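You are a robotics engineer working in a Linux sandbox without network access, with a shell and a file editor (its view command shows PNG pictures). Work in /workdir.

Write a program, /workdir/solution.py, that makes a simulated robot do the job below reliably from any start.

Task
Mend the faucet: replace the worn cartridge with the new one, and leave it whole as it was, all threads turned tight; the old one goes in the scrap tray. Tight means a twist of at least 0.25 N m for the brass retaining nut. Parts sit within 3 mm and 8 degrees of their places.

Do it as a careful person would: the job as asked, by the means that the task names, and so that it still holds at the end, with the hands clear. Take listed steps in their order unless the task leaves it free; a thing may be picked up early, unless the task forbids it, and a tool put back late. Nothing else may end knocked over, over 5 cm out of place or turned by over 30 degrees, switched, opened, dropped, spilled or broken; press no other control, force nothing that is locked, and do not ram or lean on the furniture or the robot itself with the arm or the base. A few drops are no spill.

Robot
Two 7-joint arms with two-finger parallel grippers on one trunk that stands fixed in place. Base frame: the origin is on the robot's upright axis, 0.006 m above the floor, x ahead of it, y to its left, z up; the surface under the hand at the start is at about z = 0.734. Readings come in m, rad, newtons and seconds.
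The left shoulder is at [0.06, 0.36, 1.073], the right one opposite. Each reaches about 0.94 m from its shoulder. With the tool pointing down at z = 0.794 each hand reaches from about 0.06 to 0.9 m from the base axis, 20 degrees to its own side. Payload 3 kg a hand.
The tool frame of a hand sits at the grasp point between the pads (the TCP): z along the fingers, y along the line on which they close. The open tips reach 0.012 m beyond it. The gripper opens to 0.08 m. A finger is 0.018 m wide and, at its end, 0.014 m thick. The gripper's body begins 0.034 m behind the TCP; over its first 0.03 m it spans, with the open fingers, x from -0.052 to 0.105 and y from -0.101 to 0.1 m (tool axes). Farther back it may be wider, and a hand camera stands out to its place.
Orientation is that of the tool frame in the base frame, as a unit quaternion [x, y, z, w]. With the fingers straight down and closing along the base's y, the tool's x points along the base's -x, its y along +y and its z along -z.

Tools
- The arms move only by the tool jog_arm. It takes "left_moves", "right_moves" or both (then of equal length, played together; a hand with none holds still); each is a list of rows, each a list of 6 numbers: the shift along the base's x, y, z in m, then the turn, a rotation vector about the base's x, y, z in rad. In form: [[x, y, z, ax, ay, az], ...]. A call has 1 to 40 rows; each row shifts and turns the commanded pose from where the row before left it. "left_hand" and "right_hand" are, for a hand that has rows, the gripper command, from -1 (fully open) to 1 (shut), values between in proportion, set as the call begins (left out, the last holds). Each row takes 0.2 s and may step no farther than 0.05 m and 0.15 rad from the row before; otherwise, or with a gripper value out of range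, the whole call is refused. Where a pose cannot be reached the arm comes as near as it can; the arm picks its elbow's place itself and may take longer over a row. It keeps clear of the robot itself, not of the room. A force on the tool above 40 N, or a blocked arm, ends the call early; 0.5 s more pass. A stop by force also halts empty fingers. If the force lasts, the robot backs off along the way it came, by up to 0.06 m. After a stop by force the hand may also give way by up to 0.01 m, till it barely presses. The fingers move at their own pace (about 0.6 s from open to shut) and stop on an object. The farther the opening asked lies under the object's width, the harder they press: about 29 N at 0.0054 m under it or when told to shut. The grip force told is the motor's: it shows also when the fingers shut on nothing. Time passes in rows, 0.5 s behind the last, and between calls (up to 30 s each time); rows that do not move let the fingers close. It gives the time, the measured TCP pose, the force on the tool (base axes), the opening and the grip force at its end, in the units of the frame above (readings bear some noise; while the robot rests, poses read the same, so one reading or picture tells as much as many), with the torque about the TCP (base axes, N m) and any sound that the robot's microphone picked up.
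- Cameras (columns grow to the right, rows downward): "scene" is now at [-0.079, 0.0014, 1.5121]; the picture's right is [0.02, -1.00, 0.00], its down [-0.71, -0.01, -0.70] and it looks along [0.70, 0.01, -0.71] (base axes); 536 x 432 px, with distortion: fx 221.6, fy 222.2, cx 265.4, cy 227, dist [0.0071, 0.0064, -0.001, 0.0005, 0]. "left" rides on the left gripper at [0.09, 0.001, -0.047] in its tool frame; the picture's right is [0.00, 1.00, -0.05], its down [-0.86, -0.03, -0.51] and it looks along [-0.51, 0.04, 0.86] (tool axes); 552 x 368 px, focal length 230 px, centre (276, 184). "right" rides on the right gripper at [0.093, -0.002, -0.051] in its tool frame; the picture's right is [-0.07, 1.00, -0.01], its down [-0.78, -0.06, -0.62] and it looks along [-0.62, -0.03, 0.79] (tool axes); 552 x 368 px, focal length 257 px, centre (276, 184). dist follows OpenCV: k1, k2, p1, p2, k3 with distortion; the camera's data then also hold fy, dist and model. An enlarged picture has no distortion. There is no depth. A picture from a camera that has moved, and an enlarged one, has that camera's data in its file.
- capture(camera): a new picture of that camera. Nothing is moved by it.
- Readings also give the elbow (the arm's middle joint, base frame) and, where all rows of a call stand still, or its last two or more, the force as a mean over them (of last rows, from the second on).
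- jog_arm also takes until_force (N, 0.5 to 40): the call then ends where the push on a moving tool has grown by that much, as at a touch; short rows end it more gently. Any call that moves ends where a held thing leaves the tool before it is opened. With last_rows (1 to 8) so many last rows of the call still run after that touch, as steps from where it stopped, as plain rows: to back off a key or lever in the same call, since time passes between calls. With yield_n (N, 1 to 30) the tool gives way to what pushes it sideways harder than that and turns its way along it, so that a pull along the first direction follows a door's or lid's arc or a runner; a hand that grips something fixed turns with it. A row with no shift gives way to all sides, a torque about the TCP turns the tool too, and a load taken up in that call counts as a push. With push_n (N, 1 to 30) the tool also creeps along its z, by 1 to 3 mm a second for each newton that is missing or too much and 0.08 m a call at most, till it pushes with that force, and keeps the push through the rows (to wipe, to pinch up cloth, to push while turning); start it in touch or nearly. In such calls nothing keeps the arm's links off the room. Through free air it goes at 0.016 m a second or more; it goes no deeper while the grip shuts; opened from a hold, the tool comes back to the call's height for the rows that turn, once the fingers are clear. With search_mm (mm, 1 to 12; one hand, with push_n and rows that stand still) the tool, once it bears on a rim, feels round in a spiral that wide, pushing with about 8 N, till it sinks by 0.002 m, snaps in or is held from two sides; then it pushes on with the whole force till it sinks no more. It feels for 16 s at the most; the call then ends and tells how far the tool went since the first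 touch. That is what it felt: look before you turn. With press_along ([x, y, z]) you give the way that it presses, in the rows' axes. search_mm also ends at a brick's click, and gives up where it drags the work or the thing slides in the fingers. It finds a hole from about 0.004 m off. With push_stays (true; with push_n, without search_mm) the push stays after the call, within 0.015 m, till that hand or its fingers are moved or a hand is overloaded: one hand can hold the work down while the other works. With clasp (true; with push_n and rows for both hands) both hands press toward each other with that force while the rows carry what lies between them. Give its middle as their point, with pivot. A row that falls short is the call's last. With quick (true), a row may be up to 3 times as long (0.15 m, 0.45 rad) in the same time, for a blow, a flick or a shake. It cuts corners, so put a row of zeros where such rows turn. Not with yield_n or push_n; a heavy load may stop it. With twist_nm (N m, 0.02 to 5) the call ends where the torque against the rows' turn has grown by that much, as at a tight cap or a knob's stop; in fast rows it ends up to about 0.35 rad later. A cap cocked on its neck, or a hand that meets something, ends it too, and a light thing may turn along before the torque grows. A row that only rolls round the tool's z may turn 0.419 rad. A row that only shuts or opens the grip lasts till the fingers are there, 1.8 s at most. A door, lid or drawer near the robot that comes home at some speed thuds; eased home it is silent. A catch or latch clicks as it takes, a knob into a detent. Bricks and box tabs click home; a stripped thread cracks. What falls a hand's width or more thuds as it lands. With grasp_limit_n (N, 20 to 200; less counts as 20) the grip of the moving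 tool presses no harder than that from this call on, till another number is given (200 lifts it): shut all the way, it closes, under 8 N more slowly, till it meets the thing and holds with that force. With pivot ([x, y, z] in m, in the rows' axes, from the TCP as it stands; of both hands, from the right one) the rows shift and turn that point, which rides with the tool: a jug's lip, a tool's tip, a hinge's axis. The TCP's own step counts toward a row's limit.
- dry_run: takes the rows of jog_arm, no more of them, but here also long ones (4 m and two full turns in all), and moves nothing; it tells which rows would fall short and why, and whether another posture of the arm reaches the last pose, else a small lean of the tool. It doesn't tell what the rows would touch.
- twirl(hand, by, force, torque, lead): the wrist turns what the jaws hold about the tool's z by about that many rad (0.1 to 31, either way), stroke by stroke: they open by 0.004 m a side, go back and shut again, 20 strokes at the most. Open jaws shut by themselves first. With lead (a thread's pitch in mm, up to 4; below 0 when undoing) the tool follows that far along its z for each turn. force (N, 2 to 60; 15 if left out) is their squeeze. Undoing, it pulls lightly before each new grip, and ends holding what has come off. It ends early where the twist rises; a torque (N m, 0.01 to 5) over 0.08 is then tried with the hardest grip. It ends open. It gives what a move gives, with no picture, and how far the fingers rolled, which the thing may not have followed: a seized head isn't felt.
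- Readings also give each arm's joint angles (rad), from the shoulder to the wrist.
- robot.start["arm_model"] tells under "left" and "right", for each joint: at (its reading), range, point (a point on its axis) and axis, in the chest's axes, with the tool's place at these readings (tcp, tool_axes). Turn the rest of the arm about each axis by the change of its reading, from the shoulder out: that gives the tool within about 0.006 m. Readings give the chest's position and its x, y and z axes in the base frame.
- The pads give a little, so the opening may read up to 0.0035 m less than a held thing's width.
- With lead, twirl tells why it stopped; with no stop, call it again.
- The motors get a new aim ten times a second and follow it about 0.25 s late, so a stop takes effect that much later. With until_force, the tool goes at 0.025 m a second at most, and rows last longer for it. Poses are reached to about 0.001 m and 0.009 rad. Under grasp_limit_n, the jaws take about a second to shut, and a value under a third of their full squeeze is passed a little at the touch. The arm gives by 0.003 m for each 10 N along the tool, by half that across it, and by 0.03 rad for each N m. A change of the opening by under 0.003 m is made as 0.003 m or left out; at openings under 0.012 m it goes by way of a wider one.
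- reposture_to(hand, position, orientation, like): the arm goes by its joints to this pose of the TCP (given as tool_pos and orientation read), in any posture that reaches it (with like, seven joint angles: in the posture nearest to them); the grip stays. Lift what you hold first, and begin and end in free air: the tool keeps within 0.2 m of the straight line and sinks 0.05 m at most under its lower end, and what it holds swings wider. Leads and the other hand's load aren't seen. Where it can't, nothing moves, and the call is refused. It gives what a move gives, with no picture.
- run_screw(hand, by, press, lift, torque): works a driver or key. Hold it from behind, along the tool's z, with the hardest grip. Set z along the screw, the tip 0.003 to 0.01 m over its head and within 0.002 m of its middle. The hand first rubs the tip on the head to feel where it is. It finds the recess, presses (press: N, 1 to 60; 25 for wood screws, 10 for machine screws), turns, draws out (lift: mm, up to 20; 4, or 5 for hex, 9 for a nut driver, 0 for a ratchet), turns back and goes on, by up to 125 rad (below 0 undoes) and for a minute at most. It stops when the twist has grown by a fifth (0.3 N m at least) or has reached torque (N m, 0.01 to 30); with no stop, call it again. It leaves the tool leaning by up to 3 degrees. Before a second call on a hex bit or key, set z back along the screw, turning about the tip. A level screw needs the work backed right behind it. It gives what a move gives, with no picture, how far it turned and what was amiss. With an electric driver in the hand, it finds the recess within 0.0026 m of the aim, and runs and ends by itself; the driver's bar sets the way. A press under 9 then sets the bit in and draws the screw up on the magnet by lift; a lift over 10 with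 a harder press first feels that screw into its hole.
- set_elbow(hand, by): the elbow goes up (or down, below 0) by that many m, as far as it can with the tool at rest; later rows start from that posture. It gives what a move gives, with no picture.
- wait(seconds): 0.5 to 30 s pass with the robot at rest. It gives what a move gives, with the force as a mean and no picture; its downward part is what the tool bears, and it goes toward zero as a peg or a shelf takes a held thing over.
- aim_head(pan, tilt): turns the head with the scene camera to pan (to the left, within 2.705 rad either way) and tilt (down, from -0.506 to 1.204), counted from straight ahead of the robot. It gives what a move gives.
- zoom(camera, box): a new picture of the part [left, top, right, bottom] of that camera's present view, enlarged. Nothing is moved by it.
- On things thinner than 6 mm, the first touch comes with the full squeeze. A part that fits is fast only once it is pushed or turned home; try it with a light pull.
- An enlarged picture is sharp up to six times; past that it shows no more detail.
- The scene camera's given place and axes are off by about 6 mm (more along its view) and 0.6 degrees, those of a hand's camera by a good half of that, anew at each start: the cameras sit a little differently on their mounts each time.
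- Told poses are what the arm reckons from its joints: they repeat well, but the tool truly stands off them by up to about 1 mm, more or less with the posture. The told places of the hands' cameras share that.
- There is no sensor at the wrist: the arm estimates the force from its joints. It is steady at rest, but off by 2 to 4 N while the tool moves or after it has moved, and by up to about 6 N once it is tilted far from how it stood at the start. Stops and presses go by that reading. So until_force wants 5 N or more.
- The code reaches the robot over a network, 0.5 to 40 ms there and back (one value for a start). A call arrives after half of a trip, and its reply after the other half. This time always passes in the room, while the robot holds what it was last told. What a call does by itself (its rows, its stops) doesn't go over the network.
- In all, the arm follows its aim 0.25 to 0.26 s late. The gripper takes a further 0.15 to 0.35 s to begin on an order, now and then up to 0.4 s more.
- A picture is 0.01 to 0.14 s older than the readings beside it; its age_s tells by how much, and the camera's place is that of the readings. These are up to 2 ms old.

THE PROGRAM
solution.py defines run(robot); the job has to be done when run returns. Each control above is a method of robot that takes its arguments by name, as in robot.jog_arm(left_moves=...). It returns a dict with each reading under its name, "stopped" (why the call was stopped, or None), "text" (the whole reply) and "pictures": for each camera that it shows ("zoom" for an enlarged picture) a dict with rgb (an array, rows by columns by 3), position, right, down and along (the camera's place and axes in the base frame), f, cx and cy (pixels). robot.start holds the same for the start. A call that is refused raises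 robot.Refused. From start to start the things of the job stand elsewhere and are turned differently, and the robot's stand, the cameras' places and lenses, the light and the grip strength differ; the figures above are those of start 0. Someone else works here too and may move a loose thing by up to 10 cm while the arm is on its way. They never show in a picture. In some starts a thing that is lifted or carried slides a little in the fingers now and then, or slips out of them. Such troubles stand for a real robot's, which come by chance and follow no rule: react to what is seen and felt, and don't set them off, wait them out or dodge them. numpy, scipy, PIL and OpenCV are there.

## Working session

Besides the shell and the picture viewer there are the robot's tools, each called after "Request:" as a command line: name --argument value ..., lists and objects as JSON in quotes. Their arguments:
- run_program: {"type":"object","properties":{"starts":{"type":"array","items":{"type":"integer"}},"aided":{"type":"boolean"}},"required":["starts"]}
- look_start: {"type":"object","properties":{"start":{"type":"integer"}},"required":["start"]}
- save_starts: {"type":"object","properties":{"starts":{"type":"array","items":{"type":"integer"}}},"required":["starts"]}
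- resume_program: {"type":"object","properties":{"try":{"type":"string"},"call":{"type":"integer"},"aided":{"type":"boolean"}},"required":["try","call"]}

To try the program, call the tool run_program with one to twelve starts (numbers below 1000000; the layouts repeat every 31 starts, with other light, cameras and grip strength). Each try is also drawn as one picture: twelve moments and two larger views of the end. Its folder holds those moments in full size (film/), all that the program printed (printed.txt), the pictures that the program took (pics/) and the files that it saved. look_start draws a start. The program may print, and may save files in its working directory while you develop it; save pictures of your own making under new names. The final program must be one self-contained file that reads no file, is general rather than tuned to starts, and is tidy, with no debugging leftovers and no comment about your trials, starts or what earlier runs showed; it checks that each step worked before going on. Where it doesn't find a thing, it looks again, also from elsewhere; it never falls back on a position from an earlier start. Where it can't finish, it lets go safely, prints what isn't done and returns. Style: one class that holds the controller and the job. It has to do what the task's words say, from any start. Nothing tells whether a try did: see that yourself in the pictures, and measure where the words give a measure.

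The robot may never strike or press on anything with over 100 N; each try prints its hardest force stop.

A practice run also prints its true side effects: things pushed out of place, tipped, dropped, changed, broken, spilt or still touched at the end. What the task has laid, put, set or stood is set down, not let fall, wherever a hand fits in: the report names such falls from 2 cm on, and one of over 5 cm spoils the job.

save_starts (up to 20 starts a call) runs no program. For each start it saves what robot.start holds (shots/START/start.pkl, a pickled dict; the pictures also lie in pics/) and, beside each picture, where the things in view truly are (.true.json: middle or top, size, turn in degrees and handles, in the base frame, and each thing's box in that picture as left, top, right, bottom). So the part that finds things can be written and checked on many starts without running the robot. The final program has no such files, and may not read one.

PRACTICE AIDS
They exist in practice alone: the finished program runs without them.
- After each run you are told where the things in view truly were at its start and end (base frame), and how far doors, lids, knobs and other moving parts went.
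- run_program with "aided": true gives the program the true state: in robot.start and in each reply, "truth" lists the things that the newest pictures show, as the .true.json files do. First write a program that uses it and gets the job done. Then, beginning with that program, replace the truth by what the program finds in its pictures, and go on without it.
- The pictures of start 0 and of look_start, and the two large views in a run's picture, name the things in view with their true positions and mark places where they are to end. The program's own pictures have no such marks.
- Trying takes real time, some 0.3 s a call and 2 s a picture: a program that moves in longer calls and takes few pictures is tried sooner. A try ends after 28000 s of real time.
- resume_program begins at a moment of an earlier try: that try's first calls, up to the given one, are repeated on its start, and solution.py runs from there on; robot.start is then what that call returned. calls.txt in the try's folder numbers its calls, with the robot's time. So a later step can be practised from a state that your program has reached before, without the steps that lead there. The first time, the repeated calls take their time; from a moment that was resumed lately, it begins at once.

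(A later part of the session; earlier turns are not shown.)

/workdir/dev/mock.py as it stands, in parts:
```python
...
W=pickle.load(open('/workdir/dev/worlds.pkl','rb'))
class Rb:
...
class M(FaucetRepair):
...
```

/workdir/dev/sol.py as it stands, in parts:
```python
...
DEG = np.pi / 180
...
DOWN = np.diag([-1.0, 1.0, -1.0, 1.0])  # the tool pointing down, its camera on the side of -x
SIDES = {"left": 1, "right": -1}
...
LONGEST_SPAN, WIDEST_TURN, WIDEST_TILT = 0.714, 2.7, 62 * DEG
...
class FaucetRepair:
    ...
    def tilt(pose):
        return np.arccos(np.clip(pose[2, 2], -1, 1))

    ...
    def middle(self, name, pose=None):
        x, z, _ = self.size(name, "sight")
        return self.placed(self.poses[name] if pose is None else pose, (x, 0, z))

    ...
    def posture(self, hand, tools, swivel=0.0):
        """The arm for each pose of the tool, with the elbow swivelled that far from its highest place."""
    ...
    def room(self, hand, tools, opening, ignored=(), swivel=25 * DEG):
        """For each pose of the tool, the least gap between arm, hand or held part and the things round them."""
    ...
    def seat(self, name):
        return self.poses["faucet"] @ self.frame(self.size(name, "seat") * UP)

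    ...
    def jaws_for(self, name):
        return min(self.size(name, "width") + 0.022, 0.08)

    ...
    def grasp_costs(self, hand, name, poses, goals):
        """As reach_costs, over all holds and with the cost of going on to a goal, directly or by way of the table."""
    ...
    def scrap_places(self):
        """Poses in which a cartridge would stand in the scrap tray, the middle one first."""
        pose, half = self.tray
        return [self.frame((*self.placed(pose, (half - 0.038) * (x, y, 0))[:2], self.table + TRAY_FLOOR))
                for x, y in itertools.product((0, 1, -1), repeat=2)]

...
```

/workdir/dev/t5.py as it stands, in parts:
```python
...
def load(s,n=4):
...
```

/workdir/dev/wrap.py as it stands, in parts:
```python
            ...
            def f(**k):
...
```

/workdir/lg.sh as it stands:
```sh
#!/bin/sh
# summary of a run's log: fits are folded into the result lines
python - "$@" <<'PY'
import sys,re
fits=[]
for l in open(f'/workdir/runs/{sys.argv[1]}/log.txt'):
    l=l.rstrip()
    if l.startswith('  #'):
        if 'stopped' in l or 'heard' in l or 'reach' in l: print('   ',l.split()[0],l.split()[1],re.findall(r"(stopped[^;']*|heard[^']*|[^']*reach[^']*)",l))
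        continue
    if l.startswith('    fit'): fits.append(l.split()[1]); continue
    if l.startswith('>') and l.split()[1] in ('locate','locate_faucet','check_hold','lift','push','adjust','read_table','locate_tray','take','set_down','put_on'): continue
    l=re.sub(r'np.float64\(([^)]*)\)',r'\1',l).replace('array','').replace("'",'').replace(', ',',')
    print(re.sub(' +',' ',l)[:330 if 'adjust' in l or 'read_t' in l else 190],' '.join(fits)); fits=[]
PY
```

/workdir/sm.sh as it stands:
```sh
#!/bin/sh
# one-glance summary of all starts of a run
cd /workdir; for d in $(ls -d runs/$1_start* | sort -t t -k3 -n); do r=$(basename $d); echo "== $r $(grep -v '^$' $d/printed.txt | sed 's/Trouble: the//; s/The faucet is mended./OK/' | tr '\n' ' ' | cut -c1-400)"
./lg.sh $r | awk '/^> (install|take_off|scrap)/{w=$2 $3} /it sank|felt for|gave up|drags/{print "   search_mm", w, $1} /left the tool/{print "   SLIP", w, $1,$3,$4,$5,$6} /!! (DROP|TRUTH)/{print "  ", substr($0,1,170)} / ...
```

Request:
run_program --starts '[62,63,64,65,66,67,68,70,71,72,75,76]' --aided true

```text
start 62: the program ran to its end; ended at 434 s after 296 calls; force stops 0; side effects: fc old was dropped, not set down; picture: runs/027_start62/film.png
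truly, at the start (base frame, m): kitchen faucet middle [0.631, 0.008, 0.794], turned -92.0 degrees; new cartridge middle [0.692, -0.226, 0.777], turned -162.0 degrees; dome cover middle [0.647, -0.014, 0.854], turned -92.0 degrees; faucet lever middle [0.629, 0.017, 0.895], turned -92.0 degrees; scrap tray top [0.622, 0.24, 0.738], turned -79.0 degrees; red bumper box middle [0.512, -0.374, 0.746], turned -72.0 degrees; white parts tray middle [0.686, -0.217, 0.743], turned -87.0 degrees; scrap tray middle [0.622, 0.24, 0.752], turned -79.0 degrees
truly, at the end (base frame, m): kitchen faucet middle [0.631, 0.008, 0.794], turned -92.0 degrees; new cartridge middle [0.695, -0.23, 0.777], turned -160.0 degrees; brass retaining nut middle [0.676, -0.364, 0.751], turned 135.0 degrees; dome cover middle [0.536, -0.224, 0.755], turned -62.0 degrees; faucet lever middle [0.482, 0.002, 0.748], turned -155.0 degrees; worn cartridge middle [0.553, 0.106, 0.753], turned 27.0 degrees; scrap tray top [0.622, 0.24, 0.738], turned -79.0 degrees; red bumper box middle [0.512, -0.374, 0.746], turned -72.0 degrees

start 63: the program ran to its end; ended at 1057 s after 713 calls; force stops 0; side effects: fc lever was dropped, not set down; picture: runs/027_start63/film.png
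truly, at the start (base frame, m): kitchen faucet middle [0.681, -0.136, 0.798], turned 69.0 degrees; new cartridge middle [0.797, 0.096, 0.782], turned -90.0 degrees; dome cover middle [0.673, -0.112, 0.854], turned 69.0 degrees; faucet lever middle [0.68, -0.144, 0.892], turned 69.0 degrees; scrap tray top [0.683, -0.355, 0.746], turned 86.0 degrees; faucet leaflet middle [0.461, -0.099, 0.875], turned 73.0 degrees; scrap tray middle [0.683, -0.355, 0.759], turned 86.0 degrees; white parts tray middle [0.806, 0.113, 0.751], turned 88.0 degrees
truly, at the end (base frame, m): kitchen faucet middle [0.681, -0.135, 0.798], turned 69.0 degrees; new cartridge middle [0.673, -0.111, 0.861], turned 57.0 degrees; dome cover middle [0.673, -0.111, 0.854], turned 85.0 degrees; faucet lever middle [0.622, -0.006, 0.751], turned 37.0 degrees; worn cartridge middle [0.683, -0.357, 0.782], turned 146.0 degrees; scrap tray top [0.683, -0.355, 0.746], turned 86.0 degrees

start 64: the program ran to its end; ended at 1019 s after 692 calls; force stops 0; side effects: fc lever was dropped, not set down; picture: runs/027_start64/film.png
truly, at the start (base frame, m): kitchen faucet middle [0.696, -0.032, 0.807], turned -96.0 degrees; new cartridge middle [0.577, -0.27, 0.79], turned 48.0 degrees; dome cover middle [0.711, -0.055, 0.867], turned -96.0 degrees; faucet lever middle [0.694, -0.023, 0.908], turned -96.0 degrees; scrap tray top [0.749, 0.193, 0.752], turned -97.0 degrees; white parts tray middle [0.58, -0.252, 0.757], turned -128.0 degrees; red bumper box middle [0.395, -0.339, 0.761], turned -92.0 degrees
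truly, at the end (base frame, m): kitchen faucet middle [0.696, -0.032, 0.807], turned -96.0 degrees; new cartridge middle [0.711, -0.054, 0.874], turned 48.0 degrees; brass retaining nut middle [0.711, -0.055, 0.865], turned 171.0 degrees; dome cover middle [0.711, -0.055, 0.867], turned 40.0 degrees; faucet lever middle [0.629, -0.044, 0.765], turned -146.0 degrees; worn cartridge middle [0.748, 0.193, 0.79], turned -67.0 degrees; scrap tray top [0.749, 0.193, 0.752], turned -97.0 degrees

start 65: the program ran to its end; ended at 616 s after 402 calls; force stops 0; side effects: none; picture: runs/027_start65/film.png
truly, at the start (base frame, m): kitchen faucet middle [0.701, -0.02, 0.791], turned -125.0 degrees; new cartridge middle [0.601, -0.248, 0.777], turned -49.0 degrees; dome cover middle [0.703, -0.045, 0.846], turned -125.0 degrees; faucet lever middle [0.703, -0.012, 0.882], turned -125.0 degrees; scrap tray top [0.615, 0.222, 0.742], turned -107.0 degrees; white parts tray middle [0.578, -0.235, 0.747], turned -107.0 degrees; red bumper box middle [0.429, -0.361, 0.751], turned -81.0 degrees; scrap tray middle [0.615, 0.222, 0.756], turned -107.0 degrees
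truly, at the end (base frame, m): kitchen faucet middle [0.699, -0.021, 0.791], turned -125.0 degrees; new cartridge middle [0.786, -0.186, 0.755], turned 1.0 degrees; brass retaining nut middle [0.508, -0.112, 0.753], turned -76.0 degrees; dome cover middle [0.732, -0.252, 0.757], turned 175.0 degrees; faucet lever middle [0.54, 0.003, 0.746], turned -157.0 degrees; worn cartridge middle [0.617, 0.222, 0.777], turned 33.0 degrees; scrap tray top [0.615, 0.222, 0.742], turned -107.0 degrees; red bumper box middle [0.429, -0.361, 0.751], turned -81.0 degrees

start 66: the program ran to its end; ended at 392 s after 263 calls; force stops 0; side effects: fc old was dropped, not set down; picture: runs/027_start66/film.png
truly, at the start (base frame, m): kitchen faucet middle [0.571, 0.029, 0.804], turned -104.0 degrees; new cartridge middle [0.594, -0.246, 0.788], turned -55.0 degrees; dome cover middle [0.582, 0.005, 0.862], turned -104.0 degrees; faucet lever middle [0.57, 0.037, 0.901], turned -104.0 degrees; scrap tray top [0.602, 0.269, 0.751], turned -56.0 degrees; white parts tray middle [0.575, -0.229, 0.756], turned -66.0 degrees; scrap tray middle [0.602, 0.269, 0.765], turned -56.0 degrees; red bumper box middle [0.409, -0.329, 0.759], turned -80.0 degrees
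truly, at the end (base frame, m): kitchen faucet middle [0.57, 0.028, 0.804], turned -104.0 degrees; new cartridge middle [0.594, -0.246, 0.788], turned -55.0 degrees; brass retaining nut middle [0.733, 0.139, 0.763], turned 15.0 degrees; dome cover middle [0.48, -0.139, 0.767], turned -163.0 degrees; faucet lever middle [0.734, -0.306, 0.76], turned -155.0 degrees; worn cartridge middle [0.527, 0.223, 0.764], turned 44.0 degrees; scrap tray top [0.602, 0.269, 0.751], turned -56.0 degrees

start 67: the program ran to its end; ended at 363 s after 228 calls; force stops 0; side effects: none; picture: runs/027_start67/film.png
truly, at the start (base frame, m): kitchen faucet middle [0.754, 0.106, 0.8], turned 119.0 degrees; new cartridge middle [0.726, 0.337, 0.784], turned 129.0 degrees; dome cover middle [0.73, 0.116, 0.856], turned 119.0 degrees; faucet lever middle [0.76, 0.101, 0.893], turned 119.0 degrees; scrap tray top [0.804, -0.113, 0.749], turned 84.0 degrees; faucet leaflet middle [0.479, 0.108, 0.877], turned 85.0 degrees; white parts tray middle [0.75, 0.351, 0.753], turned 123.0 degrees; scrap tray middle [0.804, -0.113, 0.763], turned 84.0 degrees
truly, at the end (base frame, m):

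start 68: the program ran to its end; ended at 1471 s after 836 calls; force stops 0; side effects: fc old was dropped, not set down; fc lever was dropped, not set down; picture: runs/027_start68/film.png
truly, at the start (base frame, m): kitchen faucet middle [0.549, 0.062, 0.802], turned -83.0 degrees; new cartridge middle [0.664, -0.23, 0.785], turned -3.0 degrees; dome cover middle [0.569, 0.043, 0.862], turned -83.0 degrees; faucet lever middle [0.546, 0.07, 0.903], turned -83.0 degrees; scrap tray top [0.642, 0.288, 0.747], turned -80.0 degrees; white parts tray middle [0.665, -0.205, 0.752], turned -95.0 degrees; scrap tray middle [0.642, 0.288, 0.761], turned -80.0 degrees; red bumper box middle [0.41, -0.345, 0.755], turned -53.0 degrees
truly, at the end (base frame, m): kitchen faucet middle [0.55, 0.062, 0.802], turned -83.0 degrees; new cartridge middle [0.57, 0.043, 0.87], turned 39.0 degrees; dome cover middle [0.569, 0.043, 0.862], turned -101.0 degrees; faucet lever middle [0.557, -0.087, 0.756], turned 2.0 degrees; worn cartridge middle [0.663, 0.267, 0.765], turned -45.0 degrees; scrap tray top [0.644, 0.288, 0.747], turned -79.0 degrees; red bumper box middle [0.41, -0.345, 0.755], turned -53.0 degrees

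start 70: the program ran to its end; ended at 733 s after 473 calls; force stops 0; side effects: none; picture: runs/027_start70/film.png
truly, at the start (base frame, m): kitchen faucet middle [0.661, -0.077, 0.789], turned -100.0 degrees; new cartridge middle [0.581, -0.273, 0.773], turned -45.0 degrees; dome cover middle [0.674, -0.1, 0.848], turned -100.0 degrees; faucet lever middle [0.66, -0.068, 0.887], turned -100.0 degrees; scrap tray top [0.592, 0.22, 0.736], turned -84.0 degrees; scrap tray middle [0.592, 0.22, 0.748], turned -84.0 degrees; white parts tray middle [0.593, -0.273, 0.74], turned -88.0 degrees
truly, at the end (base frame, m): kitchen faucet middle [0.661, -0.077, 0.789], turned -100.0 degrees; new cartridge middle [0.581, -0.273, 0.773], turned -45.0 degrees; brass retaining nut middle [0.409, -0.361, 0.755], turned 117.0 degrees; dome cover middle [0.733, -0.337, 0.752], turned -131.0 degrees; faucet lever middle [0.51, -0.054, 0.745], turned -155.0 degrees; worn cartridge middle [0.675, -0.1, 0.855], turned -100.0 degrees; scrap tray top [0.592, 0.22, 0.736], turned -84.0 degrees; red bumper box middle [0.403, -0.424, 0.744], turned -82.0 degrees

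start 71: the program ran to its end; ended at 394 s after 254 calls; force stops 0; side effects: fc old was dropped, not set down; picture: runs/027_start71/film.png
truly, at the start (base frame, m): kitchen faucet middle [0.639, 0.018, 0.799], turned -147.0 degrees; new cartridge middle [0.629, -0.228, 0.783], turned 151.0 degrees; dome cover middle [0.631, -0.008, 0.859], turned -147.0 degrees; faucet lever middle [0.645, 0.025, 0.899], turned -147.0 degrees; scrap tray top [0.709, 0.233, 0.745], turned -114.0 degrees; scrap tray middle [0.709, 0.233, 0.76], turned -114.0 degrees; white parts tray middle [0.615, -0.226, 0.75], turned -68.0 degrees
truly, at the end (base frame, m): kitchen faucet middle [0.639, 0.018, 0.799], turned -147.0 degrees; new cartridge middle [0.629, -0.228, 0.783], turned 151.0 degrees; brass retaining nut middle [0.509, -0.14, 0.758], turned -105.0 degrees; dome cover middle [0.732, -0.14, 0.761], turned 123.0 degrees; faucet lever middle [0.506, 0.258, 0.75], turned -95.0 degrees; worn cartridge middle [0.562, 0.181, 0.759], turned -124.0 degrees; scrap tray top [0.709, 0.233, 0.745], turned -114.0 degrees; red bumper box middle [0.433, -0.368, 0.753], turned -82.0 degrees

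start 72: the program ran to its end; ended at 983 s after 668 calls; force stops 0; side effects: none; picture: runs/027_start72/film.png
truly, at the start (base frame, m): kitchen faucet middle [0.79, 0.05, 0.798], turned 81.0 degrees; new cartridge middle [0.84, 0.319, 0.782], turned 164.0 degrees; dome cover middle [0.777, 0.073, 0.858], turned 81.0 degrees; faucet lever middle [0.792, 0.041, 0.898], turned 81.0 degrees; scrap tray top [0.894, -0.242, 0.744], turned 125.0 degrees; faucet leaflet middle [0.523, 0.021, 0.872], turned 88.0 degrees; white parts tray middle [0.827, 0.303, 0.748], turned 80.0 degrees
truly, at the end (base frame, m): kitchen faucet middle [0.79, 0.049, 0.798], turned 81.0 degrees; new cartridge middle [0.777, 0.072, 0.865], turned 129.0 degrees; brass retaining nut middle [0.777, 0.073, 0.855], turned 162.0 degrees; dome cover middle [0.544, 0.342, 0.76], turned 118.0 degrees; faucet lever middle [0.677, 0.361, 0.753], turned 84.0 degrees; worn cartridge middle [0.891, -0.244, 0.782], turned 52.0 degrees; scrap tray top [0.894, -0.242, 0.744], turned 125.0 degrees

start 75: the program ran to its end; ended at 234 s after 157 calls; force stops 0; side effects: none; picture: runs/027_start75/film.png
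truly, at the start (base frame, m): kitchen faucet middle [0.729, 0.0, 0.808], turned 111.0 degrees; new cartridge middle [0.745, 0.3, 0.791], turned 4.0 degrees; dome cover middle [0.705, 0.013, 0.869], turned 111.0 degrees; faucet lever middle [0.735, -0.007, 0.91], turned 111.0 degrees; scrap tray top [0.792, -0.213, 0.753], turned 93.0 degrees; scrap tray middle [0.792, -0.213, 0.766], turned 93.0 degrees; faucet leaflet middle [0.448, 0.009, 0.882], turned 80.0 degrees
truly, at the end (base frame, m): kitchen faucet middle [0.729, 0.0, 0.808], turned 111.0 degrees; new cartridge middle [0.745, 0.3, 0.791], turned 4.0 degrees; brass retaining nut middle [0.705, 0.013, 0.867], turned 111.0 degrees; dome cover middle [0.781, 0.125, 0.777], turned 67.0 degrees; faucet lever middle [0.621, 0.362, 0.763], turned 86.0 degrees; worn cartridge middle [0.705, 0.013, 0.876], turned 111.0 degrees; scrap tray top [0.792, -0.213, 0.753], turned 93.0 degrees

start 76: the program ran to its end; ended at 396 s after 246 calls; force stops 0; side effects: fc old was dropped, not set down; picture: runs/027_start76/film.png
truly, at the start (base frame, m): kitchen faucet middle [0.553, -0.02, 0.799], turned -59.0 degrees; new cartridge middle [0.701, -0.202, 0.783], turned 27.0 degrees; dome cover middle [0.578, -0.029, 0.858], turned -59.0 degrees; faucet lever middle [0.547, -0.015, 0.898], turned -59.0 degrees; scrap tray top [0.622, 0.245, 0.746], turned -75.0 degrees; scrap tray middle [0.622, 0.245, 0.759], turned -75.0 degrees; red bumper box middle [0.541, -0.424, 0.754], turned -62.0 degrees
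truly, at the end (base frame, m): kitchen faucet middle [0.553, -0.02, 0.799], turned -59.0 degrees; new cartridge middle [0.701, -0.202, 0.783], turned 27.0 degrees; brass retaining nut middle [0.761, -0.055, 0.758], turned -45.0 degrees; dome cover middle [0.704, 0.056, 0.762], turned -89.0 degrees; faucet lever middle [0.566, -0.257, 0.751], turned 84.0 degrees; worn cartridge middle [0.673, 0.146, 0.76], turned -39.0 degrees; scrap tray top [0.622, 0.245, 0.746], turned -75.0 degrees; red bumper box middle [0.541, -0.424, 0.754], turned -62.0 degrees
```

```bash
cd /workdir && ./sm.sh 027 | cut -c1-330; tail -5 /tmp/t4.out | cut -c1-200
```

```text
== 027_start62  nut DROP.  worn cartridge DROP.  hand has no room or no reach there.  hand has no room or no reach there.  hand has no room or no reach there.  hand has no room or no reach there. Not done: scrap the worn cartridge, fit the new cartridge, fit the nut, fit the dome, fit the lever. 
   !! DROP nut [659.2,-162.1,926.1] ypr [-80.7,-0.1,-0.2] height 0.191 off 0.149 
   take_off[nut]     #181 289.4 ['heard: thud']
   < search (nut,[663.8,-181.1,746.6] ypr [3.4,0.3,18.8],([0.664,-0.186,0.762],169.0,19,[0.736,0.788])) cpu 4.2 0.52 0.22 0.77
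   !! DROP worn cartridge [541.4,137.6,884.0] ypr [28.9,0.2,-0.3] height 0.149 off 0.185 
   scrap[worn     #245 372.0 ['heard: thud']
   < search (worn cartridge,[536.4,140.0,752.9] ypr [-62.6,90.0,0.0],([0.553,0.106,0.753],27.0,90,[0.733,0.772])) cpu 5.9 0.35 0.5 0.5
== 027_start63  worn cartridge DROP.  worn cartridge slipped out of the fingers.  new cartridge DROP.  lever DROP.  hand has no room or no reach there.  hand has no room or no reach there.  hand has no room or no reach there.  hand has no room or no reach there. Not done: fit the lever. 
   !! DROP worn cartridge [735.9,-299.0,887.0] ypr [-8.1,-0.1,0.0] height 0.144 off 0.198 
   scrap[worn     #217 359.5 ['heard: thud']
   < search (worn cartridge,[762.7,-325.9,759.3] ypr [-4.4,90.0,0.0],([0.799,-0.329,0.76],86.0,90,[0.737,0.782])) cpu 6.0 0.38 0.46 0.47
   SLIP scrap[worn #246 ['stopped in row 4
   < search (worn cartridge,[764.8,-323.2,759.1] ypr [-5.2,90.0,0.0],([0.801,-0.327,0.76],85.0,90,[0.736,0.783])) cpu 3.9 0.37 0.44 0.45
   !! DROP new cartridge [756.5,46.3,820.2] ypr [-4.4,1.0,2.2] height 0.077 off 0.179 
   < search (new cartridge,[739.9,47.8,758.9] ypr [106.0,90.0,0.0],([0.73,0.082,0.76],-164.0,90,[0.738,0.781])) cpu 5.9 0.51 0.64 0.64
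   !! DROP lever [655.7,68.5,948.9] ypr [-115.6,12.9,0.0] height 0.206 off 0.18 
   install[lever]     #664 975.1 ['heard: thud']
   < search (lever,[632.8,27.7,746.9] ypr [-107.0,13.0,0.0],([0.622,-0.006,0.751],37.0,13,[0.726,0.776])) cpu 10.7 0.48 0.62 0.64
== 027_start64  dome DROP.  nut DROP.  right hand was stopped: stopped in row 13 (right hand): the force on the tool changed by as much as was asked; the commanded pose now lies on the row's line, as far along as the tool got.  nut is not where it should be.  lever DROP.  hand has no room or no reach there.  hand has no room or 
   !! DROP dome [649.3,-12.0,937.9] ypr [-29.8,0.2,0.1] height 0.189 off 0.075 
   take_off[dome]     #115 173.7 ['heard: thud']
   < search (dome,[454.1,71.0,776.6] ypr [9.0,90.0,0.0],([0.475,0.074,0.776],99.0,90,[0.742,0.81])) cpu 11.6 0.25 0.27 0.3 0.34 0.14 0.28 0.37 0.39 0.3 0.33 0.61 0.61
   !! DROP nut [717.4,-130.3,937.4] ypr [-160.6,-0.3,0.2] height 0.189 off 0.076 
   take_off[nut]     #252 404.0 ['heard: thud']
   < search (nut,[717.6,-135.9,769.8] ypr [19.8,0.0,0.0],([0.718,-0.137,0.786],94.0,0,[0.769,0.802])) cpu 5.4 0.68 0.24 0.76 0.76
   install[nut]     #408 588.4 ['stopped in row 13 (right hand): the force on the tool changed by as much as was asked']
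   install[nut] !! Trouble: the right hand was stopped: stopped in row 13 (right hand): the force on the tool changed by as much as was 
   < search (nut,[766.6,-373.1,748.3] ypr [29.1,0.0,0.0],([0.766,-0.374,0.765],75.0,0,[0.748,0.782])) cpu 2.7 0.63 0.76 0.76
   !! DROP lever [597.0,-77.5,932.8] ypr [69.4,13.1,0.1] height 0.184 off 0.117 
   install[lever]     #640 941.6 ['heard: thud']
   < search (lever,[614.6,-76.6,749.3] ypr [70.3,0.0,0.0],([0.629,-0.044,0.765],-146.0,4,[0.748,0.781])) cpu 12.0 0.53 0.27 0.52 0.59
== 027_start65  worn cartridge DROP.  new cartridge DROP.  hand has no room or no reach there.  hand has no room or no reach there.  hand has no room or no reach there.  hand has no room or no reach there. Not done: fit the new cartridge, fit the nut, fit the dome, fit the lever. 
   !! DROP worn cartridge [698.1,129.3,901.5] ypr [21.2,-12.9,5.8] height 0.164 off 0.174 
   scrap[worn     #236 376.7 ['heard: thud']
   < search (worn cartridge,[716.3,175.4,753.4] ypr [48.2,90.0,0.0],([0.739,0.201,0.755],-42.0,90,[0.732,0.777])) cpu 6.3 0.38 0.46 0.46
   !! DROP new cartridge [680.4,-145.2,864.5] ypr [5.2,-4.5,1.9] height 0.127 off 0.103 
   install[new     #352 538.7 ['heard: thud']
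   < search (new cartridge,[786.7,-220.2,753.4] ypr [91.0,90.0,0.0],([0.786,-0.186,0.755],1.0,90,[0.732,0.778])) cpu 7.7 0.54 0.21 0.56 0.57
== 027_start66  worn cartridge DROP.  hand has no room or no reach there.  hand has no room or no reach there.  hand has no room or no reach there.  hand has no room or no reach there. Not done: scrap the worn cartridge, fit the new cartridge, fit the nut, fit the dome, fit the lever. 
   !! DROP worn cartridge [546.4,92.7,888.6] ypr [17.4,-0.0,0.2] height 0.141 off 0.095 
   < search (worn cartridge,[552.9,196.5,763.4] ypr [134.2,90.0,0.0],([0.527,0.223,0.764],44.0,90,[0.74,0.789])) cpu 7.1 0.35 0.24 0.42 0.42
== 027_start67  nut DROP.  hand has no room or no reach there.  hand has no room or no reach there.  hand has no room or no reach there.  hand has no room or no reach there. Not done: take off the nut, scrap the worn cartridge, fit the new cartridge, fit the nut, fit the dome, fit the lever. 
   !! DROP nut [731.7,242.8,922.4] ypr [-48.4,0.3,0.0] height 0.177 off 0.127 
   take_off[nut]     #183 298.2 ['heard: thud']
   < search (nut,[608.0,206.5,774.5] ypr [-163.5,0.0,180.0],([0.607,0.205,0.761],117.0,178,[0.744,0.778])) cpu 4.9 0.56 0.24 0.76 0.78
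== 027_start68  worn cartridge DROP.  new cartridge DROP.  lever DROP.  lever was not found.  lever was not found.  lever was not found.  lever was not found. Not done: fit the lever. 
   !! DROP worn cartridge [575.8,210.2,894.3] ypr [37.7,-0.2,-0.1] height 0.151 off 0.167 
   scrap[worn     #227 359.3 ['heard: thud']
   < search (worn cartridge,[635.4,240.2,765.2] ypr [44.9,90.0,0.0],([0.663,0.267,0.765],-45.0,90,[0.74,0.791])) cpu 6.3 0.44 0.54 0.54
   !! DROP new cartridge [655.5,-124.8,847.2] ypr [8.4,-0.0,0.2] height 0.103 off 0.189 
   install[new     #271 416.3 ['heard: thud']
   < search (new cartridge,[666.7,-97.4,760.5] ypr [43.0,90.0,0.0],([0.694,-0.071,0.761],-47.0,90,[0.736,0.787])) cpu 6.7 0.58 0.67 0.67
   !! DROP lever [583.7,-104.1,938.6] ypr [122.4,0.1,0.1] height 0.195 off 0.147 
   install[lever]     #585 850.6 ['heard: thud']
   !! TRUTH lever [([0.557,-0.087,0.756],2.0,90,[0.697,0.816])] 0.35 0.13 0.24 0.29 0.43 0.28 0.23 0.26 0.16 0.18 0.24 0.15 0.17 0.19 0.35 0.25 0.28
   !! TRUTH lever [([0.557,-0.087,0.756],2.0,90,[0.697,0.816])] 0.29 0.18 0.18 0.24 0.33 0.2 0.22 0.27 0.37 0.09 0.19 0.29 0.31 0.26 0.32
   !! TRUTH lever [([0.557,-0.087,0.756],2.0,90,[0.697,0.816])] 0.28 0.22 0.27 0.29 0.17 0.19 0.35 0.18 0.24 0.29 0.33 0.11 0.28 0.29 0.31 0.23 0.32
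   !! TRUTH lever [([0.557,-0.087,0.756],2.0,90,[0.697,0.816])] 0.36 0.13 0.27 0.29 0.43 0.29 0.27 0.27 0.15 0.2 0.26 0.16 0.26 0.29 0.36 0.24 0.29
== 027_start70  nut DROP.  nut was not found.  nut was not found.  nut was not found.  nut was not found. Not done: take off the nut, scrap the worn cartridge, fit the new cartridge, fit the nut, fit the dome, fit the lever. 
   !! DROP nut [635.8,-68.5,916.3] ypr [-15.5,-0.0,0.1] height 0.184 off 0.05 
   take_off[nut]     #176 286.2 ['heard: thud']
   !! TRUTH nut [([0.409,-0.361,0.755],117.0,90,[0.725,0.784])] 0.24 0.25 0.2 0.28 0.18 0.24 0.28 0.33 0.2 0.25 0.11 0.25 0.24 0.13 0.19 0.38 0.25 0.22 0.22 0.24 0.27
   !! TRUTH nut [([0.409,-0.361,0.755],117.0,90,[0.725,0.784])] 0.22 0.25 0.24 0.26 0.12 0.22 0.43 0.24 0.24 0.34 0.18 0.27 0.29 0.18 0.17 0.26 0.35 0.19 0.26 0.22 0.33
   !! TRUTH nut [([0.409,-0.361,0.755],117.0,90,[0.725,0.784])] 0.28 0.25 0.15 0.16 0.2 0.26 0.23 0.26 0.16 0.26 0.2 0.23 0.21 0.14 0.31 0.34 0.24 0.16 0.28 0.18 0.25
   !! TRUTH nut [([0.409,-0.361,0.755],117.0,90,[0.725,0.784])] 0.23 0.26 0.21 0.26 0.13 0.16 0.27 0.33 0.19 0.25 0.24 0.28 0.23 0.16 0.19 0.37 0.28 0.22 0.26 0.17 0.25
== 027_start71  worn cartridge DROP.  hand has no room or no reach there.  hand has no room or no reach there.  hand has no room or no reach there.  hand has no room or no reach there. Not done: scrap the worn cartridge, fit the new cartridge, fit the nut, fit the dome, fit the lever. 
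   !! DROP worn cartridge [616.3,124.1,891.8] ypr [28.5,0.4,0.4] height 0.15 off 0.133 
   scrap[worn     #210 336.0 ['heard: thud']
   < search (worn cartridge,[593.5,159.7,758.5] ypr [146.2,90.0,0.0],([0.562,0.181,0.759],-124.0,90,[0.739,0.779])) cpu 6.2 0.36 0.52 0.52
== 027_start72  dome DROP.  nut DROP.  hand has no room or no reach there.  hand has no room or no reach there.  hand has no room or no reach there.  hand has no room or no reach there.  hand has no room or no reach there. Not done: fit the dome, fit the lever. 
   !! DROP dome [780.1,207.9,927.9] ypr [17.7,-0.1,0.2] height 0.187 off 0.135 
   take_off[dome]     #111 167.3 ['heard: thud']
   < search (dome,[807.3,295.9,792.2] ypr [180.0,-21.3,176.1],([0.8,0.298,0.772],-152.0,158,[0.738,0.805])) cpu 9.6 0.4 0.17 0.27 0.39 0.37 0.18 0.57
   !! DROP nut [777.1,111.2,928.4] ypr [-103.6,-0.0,-0.1] height 0.188 off 0.039 
   take_off[nut]     #227 373.2 ['heard: thud']
   < search (nut,[777.0,131.6,761.5] ypr [-12.7,0.0,0.0],([0.777,0.132,0.777],62.0,0,[0.76,0.794])) cpu 5.3 0.69 0.23 0.73 0.74
   search_mm install[nut] #424
== 027_start75  dome DROP.  hand has no room or no reach there.  hand has no room or no reach there.  hand has no room or no reach there.  hand has no room or no reach there. Not done: take off the dome, take off the nut, scrap the worn cartridge, fit the new cartridge, fit the nut, fit the dome, fit the lever. 
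   !! DROP dome [675.8,196.7,785.4] ypr [-0.1,-0.2,-0.1] height 0.036 off 0.186 
   < search (dome,[799.6,117.0,777.5] ypr [157.3,90.0,0.0],([0.781,0.125,0.777],67.0,90,[0.748,0.806])) cpu 3.5 0.49 0.73 0.73
== 027_start76  worn cartridge DROP.  hand has no room or no reach there.  hand has no room or no reach there.  hand has no room or no reach there.  hand has no room or no reach there. Not done: scrap the worn cartridge, fit the new cartridge, fit the nut, fit the dome, fit the lever. 
   !! DROP worn cartridge [621.5,66.9,894.0] ypr [0.3,-8.6,9.2] height 0.151 off 0.105 
   scrap[worn     #195 322.6 ['heard: thud']
   < search (worn cartridge,[648.8,117.7,760.4] ypr [50.5,90.0,0.0],([0.673,0.146,0.76],-39.0,90,[0.738,0.782])) cpu 7.2 0.39 0.24 0.42 0.42
21/0:  F6z-1 L4 N11 T3 [17  9] [0.44, 0.68] t16 | 21/1:  F2z-3 L1 N10 T9 [16 15] [0.46, 0.7] t16 | 22/2:  F4z4 L2 N11 T13 [8 7] [0.48, 0.59] t15 | 22/3:  F4z-11 L6 N4 T5 [ 9 16] [0.4, 0.55] t15 | 22/4
```

```bash
cd /workdir
cat /tmp/t4.out | tr '|' '\n' | cut -c1-70 | paste - - | cut -c1-150; cat dev/t9.py; grep -l "left the tool" runs/02[4-7]*/log.txt
```

```text
21/0:  F6z-1 L4 N11 T3 [17  9] [0.44, 0.68] t16 	 21/1:  F2z-3 L1 N10 T9 [16 15] [0.46, 0.7] t16 
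 22/2:  F4z4 L2 N11 T13 [8 7] [0.48, 0.59] t15 	 22/3:  F4z-11 L6 N4 T5 [ 9 16] [0.4, 0.55] t15 
 22/4:  F3z1 L0 N12 T8 [17  9] [0.48, 0.68] t15 	 22/5:  F3z7 L4 N11 T8 [20  9] [0.4, 0.6] t15 
 22/6:  F5z6 L5 N13 T7 [ 8 14] [0.36, 0.64] t16 	 22/7:  F2z-4 L1 N11 T10 [14  2] [0.49, 0.74] t15 
 22/8:  F2z0 L2 N7 T4 [ 8 11] [0.49, 0.66] t15 	 23/10:  F5z-1 L1 N18 T17 [5 1] [0.4, 0.63] t15 
 23/11:  F1z-4 L2 N5 T9 [21  5] [0.44, 0.67] t14 	 23/12:  F1z-3 L1 N9 T10 [15 20] [0.39, 0.69] t14 
 23/13:  F2z7 L42 N9 T14 [10 -3] [0.47, 0.6] t14 	 23/14:  F3z5 L3 N9 T3 [13 10] [0.5, 0.68] t14 
 23/15:  F1z-1 L0 N5 T10 [18  3] [0.4, 0.66] t14 	 23/9:  F3z5 L2 N10 T9 [12 15] [0.49, 0.63] t15 
 24/0:  F7z-2 L2 N11 T2 [15 10] [0.42, 0.72] t14 	 24/11:  F1z-0 L1 N7 T10 [22  3] [0.49, 0.67] t14 
 25/1:  F3z-2 L1 N9 T9 [15 17] [0.47, 0.67] t15 	 25/10:  F7z1 L4 N18 T9 [18 25] [0.4, 0.59] t14 
 25/11:  F1z-1 L1 N7 T10 [22  3] [0.48, 0.67] t14 	 25/2:  F3z3 L1 N8 T12 [10  6] [0.46, 0.68] t14 
 25/3:  F6z-11 L8 N8 T5 [10 16] [0.39, 0.56] t13 	 25/5:  F3z6 L8 N9 T7 [20 13] [0.41, 0.58] t14 
 25/7:  F3z-5 L3 N8 T10 [18 13] [0.49, 0.74] t13 	 25/9:  F2z4 L4 N10 T9 [11 14] [0.48, 0.72] t13 
 26/1:  F3z-3 L1 N10 T9 [16 15] [0.47, 0.66] t14 	 26/32:  F4z-3 L2 N6 T8 [17 17] [0.47, 0.64] t13 
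 26/34:  F4z-14 L11 N4 T6 [13 21] [0.46, 0.62] t14 	 26/35:  F7z-3 L2 N10 T8 [12  8] [0.49, 0.73] t14 
 26/37:  F2z2 L6 N8 T9 [15 15] [0.43, 0.76] t15 	 26/38:  F7z-3 L7 N13 T8 [22 14] [0.41, 0.52] t15 
 26/39:  F3z-4 L2 N7 T3 [7 6] [0.47, 0.73] t15 	 26/42:  F2z4 L3 N5 T8 [22 10] [0.52, 0.69] t15 
 26/43:  F5z1 L4 N15 T13 [14 19] [0.44, 0.71] t15 	 26/44:  F2z1 L46 N4 T17 [ 6 -3] [0.44, 0.53] t16 
 26/45:  F4z4 L9 N16 T7 [13 11] [0.42, 0.71] t15 	 26/46:  F2z-4 L2 N5 T8 [14 11] [0.44, 0.64] t16 
 	
from mock import *
import traceback
def take(s,name,goals):
    try: return FaucetRepair.take(s,name,goals)
    except RuntimeError:
        if s.failures==0:
            print([f.name for f in traceback.extract_tb(sys.exc_info()[2])],name,s.poses[name][:3,3],s.poses[name][:3,2],s.poses['faucet'][:3,3])
            for h in SIDES:
                costs,tools=s.grasp_costs(h,name,[s.poses[name]],goals); t=tools.reshape(-1,4,4); t=t[(np.abs(t[:,2,1])<0.1)&(t[:,2,2]<-0.45)]
                a=s.posture(h,t)
                if a.span.min()<0.72: print(h,'span',np.round(a.span*1e3).astype(int),'\n turn',np.round(a.turn,1),'\n room',np.round(1e3*s.room(h,t,s.jaws_for(name),[name])).astype(int))
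        raise
M.take=take
for L in map(int,sys.argv[2:]): one((L,int(sys.argv[1])))
runs/025_start1/log.txt
runs/025_start9/log.txt
runs/026_start44/log.txt
runs/026_start45/log.txt
runs/027_start63/log.txt
```

```bash
cd /workdir && for f in $(grep -l "left the tool" runs/02[4-7]*/log.txt); do echo == $f; grep -B4 "left the tool" $f | grep -v "fit" | sed 's/"\(left\|right\) joints allow[^"]*"//g' | cut -c1-260; done
```

```text
== runs/025_start1/log.txt
  #156 280.6 jog_arm r (2, [0.0, 0.0, 0.0, 0.0, 0.0, 0.0]) {'right_hand': 1.0} -> [0.6741, -0.1127, 0.8654] F [-3.3, -1.7, 3.2] M [0.27, 0.04, -0.05] w 0.0445 35.8 q7 1.504 []
  #157 287.9 jog_arm r (34, [0.0, 0.0, 1.1, 0.0, 0.0, 270.0])  -> [0.6734, -0.1122, 0.8652] F [-6.0, -0.5, 2.1] M [0.4, 0.13, -0.08] w 0.0445 35.9 q7 -2.777 []
  #158 288.8 jog_arm r (2, [0.0, 0.0, 4.0, 0.0, 0.0, 0.0])  -> [0.6739, -0.1128, 0.868] F [-4.4, 1.2, -1.4] M [0.06, -0.03, 0.07] w 0.0445 36.0 q7 -2.777 []
> lift ['right', 'nut'] 288.8
  #159 291.4 jog_arm r (9, [0.0, 0.0, 82.9, 0.0, 0.0, 0.0])  -> [0.6748, -0.1127, 0.9526] F [0.8, -1.7, 0.9] M [0.1, 0.1, -0.16] w 0.0346 0.0 q7 -2.827 [, 'stopped in row 9 (right hand): the held thing left the tool; the commanded pose is now the measured one'
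== runs/025_start9/log.txt
  #143 264.9 jog_arm r (2, [0.0, 0.0, 0.0, 0.0, 0.0, 0.0]) {'right_hand': 1.0} -> [0.6303, -0.0073, 0.876] F [1.8, 1.0, 0.1] M [-0.26, 0.39, 0.03] w 0.0468 36.7 q7 1.59 []
  #144 272.2 jog_arm r (34, [0.0, 0.0, 1.1, 0.0, 0.0, 270.0])  -> [0.6307, -0.0072, 0.8762] F [0.3, -1.1, 0.6] M [-0.05, 0.11, -0.23] w 0.0468 36.5 q7 -2.721 []
  #145 273.1 jog_arm r (2, [0.0, 0.0, 4.0, 0.0, 0.0, 0.0])  -> [0.6309, -0.0074, 0.8801] F [0.7, -1.1, -0.7] M [-0.03, 0.28, -0.18] w 0.0468 37.1 q7 -2.721 []
> lift ['right', 'nut'] 273.1
  #146 274.9 jog_arm r (8, [0.0, 0.0, 78.8, 0.0, 0.0, 0.0])  -> [0.6303, -0.0069, 0.9154] F [-0.5, 0.2, 1.7] M [0.02, 0.04, -0.17] w 0.0 28.9 q7 -2.745 [, 'stopped in row 4 (right hand): the held thing left the tool; the commanded pose is now the measured one'
== runs/026_start44/log.txt
  #443 907.7 jog_arm l (1, [-0.1, -0.3, -0.0, 0.0, 0.0, -0.2])  -> [0.7442, 0.299, 0.8217] F [-0.7, 0.5, 1.8] M [-0.09, -0.17, -0.02] w 0.0325 0.1 q7 -1.08 []
  #444 908.5 jog_arm l (1, [-0.1, 0.4, -0.1, 0.0, 0.0, -0.1])  -> [0.7441, 0.3001, 0.8213] F [-0.2, 0.2, 2.1] M [-0.04, -0.08, 0.03] w 0.0325 0.1 q7 -1.082 []
  #445 909.8 jog_arm l (2, [0.0, 0.0, 0.0, 0.0, 0.0, 0.0]) {'left_hand': 1.0} -> [0.7441, 0.3002, 0.8214] F [0.4, 0.2, 2.7] M [-0.02, -0.07, 0.0] w 0.0104 43.4 q7 -1.089 []
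> lift ['left', 'new cartridge'] 909.8
  #446 911.2 jog_arm l (5, [0.0, 0.0, 40.0, 0.0, 0.0, 0.0])  -> [0.7436, 0.3002, 0.8624] F [-0.5, 1.3, 0.0] M [-0.25, -0.04, -0.06] w 0.0 33.5 q7 -1.077 [, 'stopped in row 5 (left hand): the held thing left the tool; the commanded pose is now the measured one'
== runs/026_start45/log.txt
> lift ['left', 'worn cartridge'] 324.6
  #200 326.1 jog_arm l (5, [0.0, 0.0, 47.2, 0.0, 0.0, 0.0])  -> [0.5777, -0.0296, 0.941] F [-0.9, 0.8, -0.8] M [-0.04, -0.06, 0.01] w 0.0099 36.0 q7 -0.864 []
< lift ('worn cartridge', '[0.3, 0.1, -66.0] ypr [90.2, 0.1, -0.2]', 0.0099, 0.0101) cpu 0.0
> locate_tray ['left'] 326.1
  #201 327.7 jog_arm l (8, [-45.7, 191.0, 20.4, -0.3, 0.0, 33.5])  -> [0.5439, 0.1099, 0.9572] F [-0.9, -0.5, -0.1] M [0.05, -0.14, -0.01] w 0.0 27.9 q7 -0.66 [, 'heard: thud', 'stopped in row 6 (left hand): the held thing left the tool; the commanded pose is 
== runs/027_start63/log.txt
  #243 394.8 jog_arm r (1, [0.0, 0.7, -0.4, -0.1, -0.1, -0.1])  -> [0.8261, -0.3302, 0.7598] F [-2.3, -0.4, 0.4] M [0.01, -0.2, 0.05] w 0.032 0.0 q7 -2.909 []
  #244 396.3 jog_arm r (1, [0.1, -0.3, -0.1, -0.1, -0.2, -0.1])  -> [0.8261, -0.3304, 0.7586] F [-2.5, -0.9, 0.7] M [-0.02, -0.3, 0.03] w 0.032 0.0 q7 -2.906 []
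  #245 397.6 jog_arm r (2, [0.0, 0.0, 0.0, 0.0, 0.0, 0.0]) {'right_hand': 1.0} -> [0.8262, -0.3304, 0.7587] F [-2.4, -1.2, 0.8] M [0.01, -0.27, 0.03] w 0.0085 37.9 q7 -2.906 []
> lift ['right', 'worn cartridge'] 397.6
  #246 398.8 jog_arm r (5, [0.0, 0.0, 40.0, 0.0, 0.0, 0.0])  -> [0.8264, -0.3304, 0.7896] F [-2.3, 0.0, -1.4] M [-0.14, -0.24, -0.11] w 0.0 28.9 q7 -2.904 [, 'stopped in row 4 (right hand): the held thing left the tool; the commanded pose is now the measured o
```

```bash
cd /workdir && cat dev/load.py && cat > dev/t10.py <<'EOF'
from mock import *
import glob
def state(run):
    L=int(run.split('start')[1])%31; r=Rb(); c=M(r); r.c=c; c.out=[]; c.far=0; c.working=None; c.flip=False
    for k,v in copy.deepcopy(W[L]).items(): setattr(c,k,v)
    truth,kept=pickle.load(open(f'/workdir/runs/{run}/kept.pkl','rb')); k=kept[-1]
    c.poses=dict(k['poses']); c.mounted=k['mounted']; c.scale=k['scale']; c.table=k['table']
    return c,k
if __name__=='__main__':
  np.set_printoptions(precision=3,suppress=True,linewidth=200)
  for run in sys.argv[1:]:
    c,k=state('027_start'+run); name=k['args'][0]
    print('==',run,name,c.middle(name)-[0,0,c.table],'axis',c.poses[name][:3,2])
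    goals=c.scrap_places() if 'worn' in name else [c.seat(name)]
    for h in SIDES:
        costs,tools=c.grasp_costs(h,name,[c.poses[name]],goals); t=tools.reshape(-1,4,4); ok=(np.abs(t[:,2,1])<0.6)&(t[:,2,2]<-0.45); t=t[ok]
        a=c.posture(h,t); able=(a.span<LONGEST_SPAN)&(np.abs(a.turn)<WIDEST_TURN)&(a.bend<0.96)&(a.roll>-0.3)
        if not able.any(): continue
        t=t[able]; room=c.room(h,t,c.jaws_for(name),[name]); i=room.argmax()
        by={n:round(1e3*c.room(h,t[i:i+1],c.jaws_for(name),[m for m in list(c.poses)+['tray','clutter'] if m!=n])[0]) for n in list(c.poses)+['tray','clutter','table'] if n!=name}
        print(h,'min cost',round(costs.min(),1),'able',able.sum(),'best room',round(room[i]*1e3),'tilt',round(c.tilt(t[i]@DOWN)/DEG),{n:v for n,v in by.items() if v<20})
    sol.print=lambda x:c.out.append(x) if x not in c.out else None
    import traceback
    try: (c.scrap if 'worn' in name else c.install)(name); print('OK',c.out)
    except RuntimeError as e: print(c.out,e,[f.name for f in traceback.extract_tb(sys.exc_info()[2])][2:])
EOF
OMP_NUM_THREADS=1 python dev/t10.py 62 63 64 65 66 67 71 72 75 76
```

```text
import glob,sys,types,numpy as np,cv2
src=''.join(open(f).read() for f in sorted(glob.glob('/workdir/src/[0-9]*.py')))
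open('/workdir/dev/sol.py','w').write(src)
import sol
from sol import *
np.set_printoptions(precision=4,suppress=True,linewidth=200)
def bare(scale=1.0):
    c=object.__new__(FaucetRepair); c.scale=scale; return c
def draw(c,v,model,pose,z=1,col=(0,255,0),im=None):
    if im is None: im=cv2.resize(v.rgb,None,fx=z,fy=z,interpolation=cv2.INTER_CUBIC).copy()
    for u in c.drawn(v,model,pose)[1]:
        if np.abs(u).max()<5000: cv2.circle(im,(int(round((u[0]+.5)*z-.5)),int(round((u[1]+.5)*z-.5))),1,col,-1)
    return im
def save(ims,cols,f='/workdir/pics/m.png',k=1):
    h=max(i.shape[0] for i in ims);w=max(i.shape[1] for i in ims); rows=-(-len(ims)//cols)
    W=np.zeros((rows*h,cols*w,3),np.uint8)
    for n,i in enumerate(ims): W[n//cols*h:n//cols*h+i.shape[0],n%cols*w:n%cols*w+i.shape[1]]=i
    cv2.imwrite(f,cv2.resize(W,None,fx=k,fy=k,interpolation=cv2.INTER_AREA)[...,::-1])
== 62 worn cartridge [0.554 0.107 0.018] axis [ 0.458 -0.889  0.   ]
left min cost inf able 27 best room -27 tilt 10 {'faucet': -27, 'body': 12, 'lever': 19}
right min cost inf able 32 best room -26 tilt 10 {'faucet': -26, 'body': -22, 'lever': 19}
[] the hand has no room or no reach there ['scrap', 'fetch', 'take', 'cheapest']
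== 63 lever [ 0.622 -0.004  0.012] axis [-0.07  -0.214  0.974]
left min cost inf able 20 best room -18 tilt 57 {'faucet': 4, 'leaflet': -18}
right min cost inf able 13 best room -32 tilt 53 {'faucet': -13, 'body': -27, 'nut': -23, 'dome': -21, 'leaflet': -32, 'new cartridge': -16}
[] the hand has no room or no reach there ['install', 'fetch', 'take', 'cheapest']
== 64 lever [ 0.628 -0.048  0.02 ] axis [0. 0. 1.]
left min cost inf able 19 best room -11 tilt 0 {'faucet': -11, 'body': -10, 'new cartridge': 2, 'dome': -3, 'nut': -1}
right min cost inf able 13 best room -11 tilt 30 {'faucet': -11, 'body': 10, 'worn cartridge': 10, 'leaflet': 10, 'new cartridge': 10, 'dome': 10, 'nut': 10, 'tray': 10, 'clutter': 10, 'table': 10}
[] the hand has no room or no reach there ['install', 'fetch', 'take', 'cheapest']
== 65 new cartridge [ 0.786 -0.188  0.016] axis [-0.018  1.     0.   ]
right min cost inf able 13 best room -16 tilt 31 {'faucet': -16, 'body': -16, 'nut': -16, 'dome': -16, 'lever': -16, 'leaflet': -16, 'worn cartridge': -16, 'tray': -16, 'clutter': -16, 'table': -16}
[] the hand has no room or no reach there ['install', 'fetch', 'take', 'cheapest']
== 66 worn cartridge [0.528 0.222 0.016] axis [-0.698  0.716  0.   ]
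left min cost inf able 15 best room -18 tilt 31 {'faucet': -18, 'body': -18, 'nut': -18, 'dome': -18, 'lever': -18, 'leaflet': -18, 'new cartridge': -18, 'tray': -18, 'clutter': -18, 'table': -18}
right min cost inf able 13 best room -14 tilt 40 {'tray': -14}
[] the hand has no room or no reach there ['scrap', 'fetch', 'take', 'cheapest']
== 67 nut [0.608 0.207 0.014] axis [ 0.  0. -1.]
left min cost inf able 102 best room 2 tilt 10 {'faucet': 16, 'body': 15, 'leaflet': 2}
right min cost inf able 64 best room -11 tilt 20 {'worn cartridge': 18, 'leaflet': -11}
[] the hand has no room or no reach there ['install', 'fetch', 'take', 'cheapest']
== 71 worn cartridge [0.563 0.18  0.017] axis [-0.832  0.555  0.   ]
left min cost inf able 14 best room -8 tilt 0 {'lever': -8}
right min cost inf able 15 best room -7 tilt 30 {'lever': -7}
[] the hand has no room or no reach there ['scrap', 'fetch', 'take', 'cheapest']
== 72 dome [0.537 0.337 0.055] axis [ 0.002  0.001 -1.   ]
left min cost 61.7 able 100 best room 70 tilt 40 {}
right min cost inf able 31 best room -3 tilt 40 {'leaflet': -3}
OK ['dome:l60', '->0.72,0.58', 'dome:l60']
== 75 dome [0.78  0.125 0.028] axis [-0.925  0.381  0.   ]
left min cost inf able 20 best room -6 tilt 10 {'faucet': -6, 'body': -4, 'worn cartridge': 6, 'nut': 1}
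right min cost inf able 6 best room -36 tilt 30 {'faucet': -15, 'body': -24, 'worn cartridge': -31, 'nut': -33, 'lever': -14, 'leaflet': -36, 'new cartridge': -14, 'tray': -14, 'clutter': -14, 'table': -14}
[] the hand has no room or no reach there ['install', 'fetch', 'take', 'cheapest']
== 76 worn cartridge [0.672 0.146 0.018] axis [0.637 0.771 0.   ]
left min cost inf able 30 best room -10 tilt 36 {'faucet': -10, 'body': -10, 'nut': -10, 'dome': -10, 'lever': -10, 'leaflet': -10, 'new cartridge': -10, 'tray': -10, 'clutter': -10, 'table': -10}
[] the hand has no room or no reach there ['scrap', 'fetch', 'take', 'cheapest']
```

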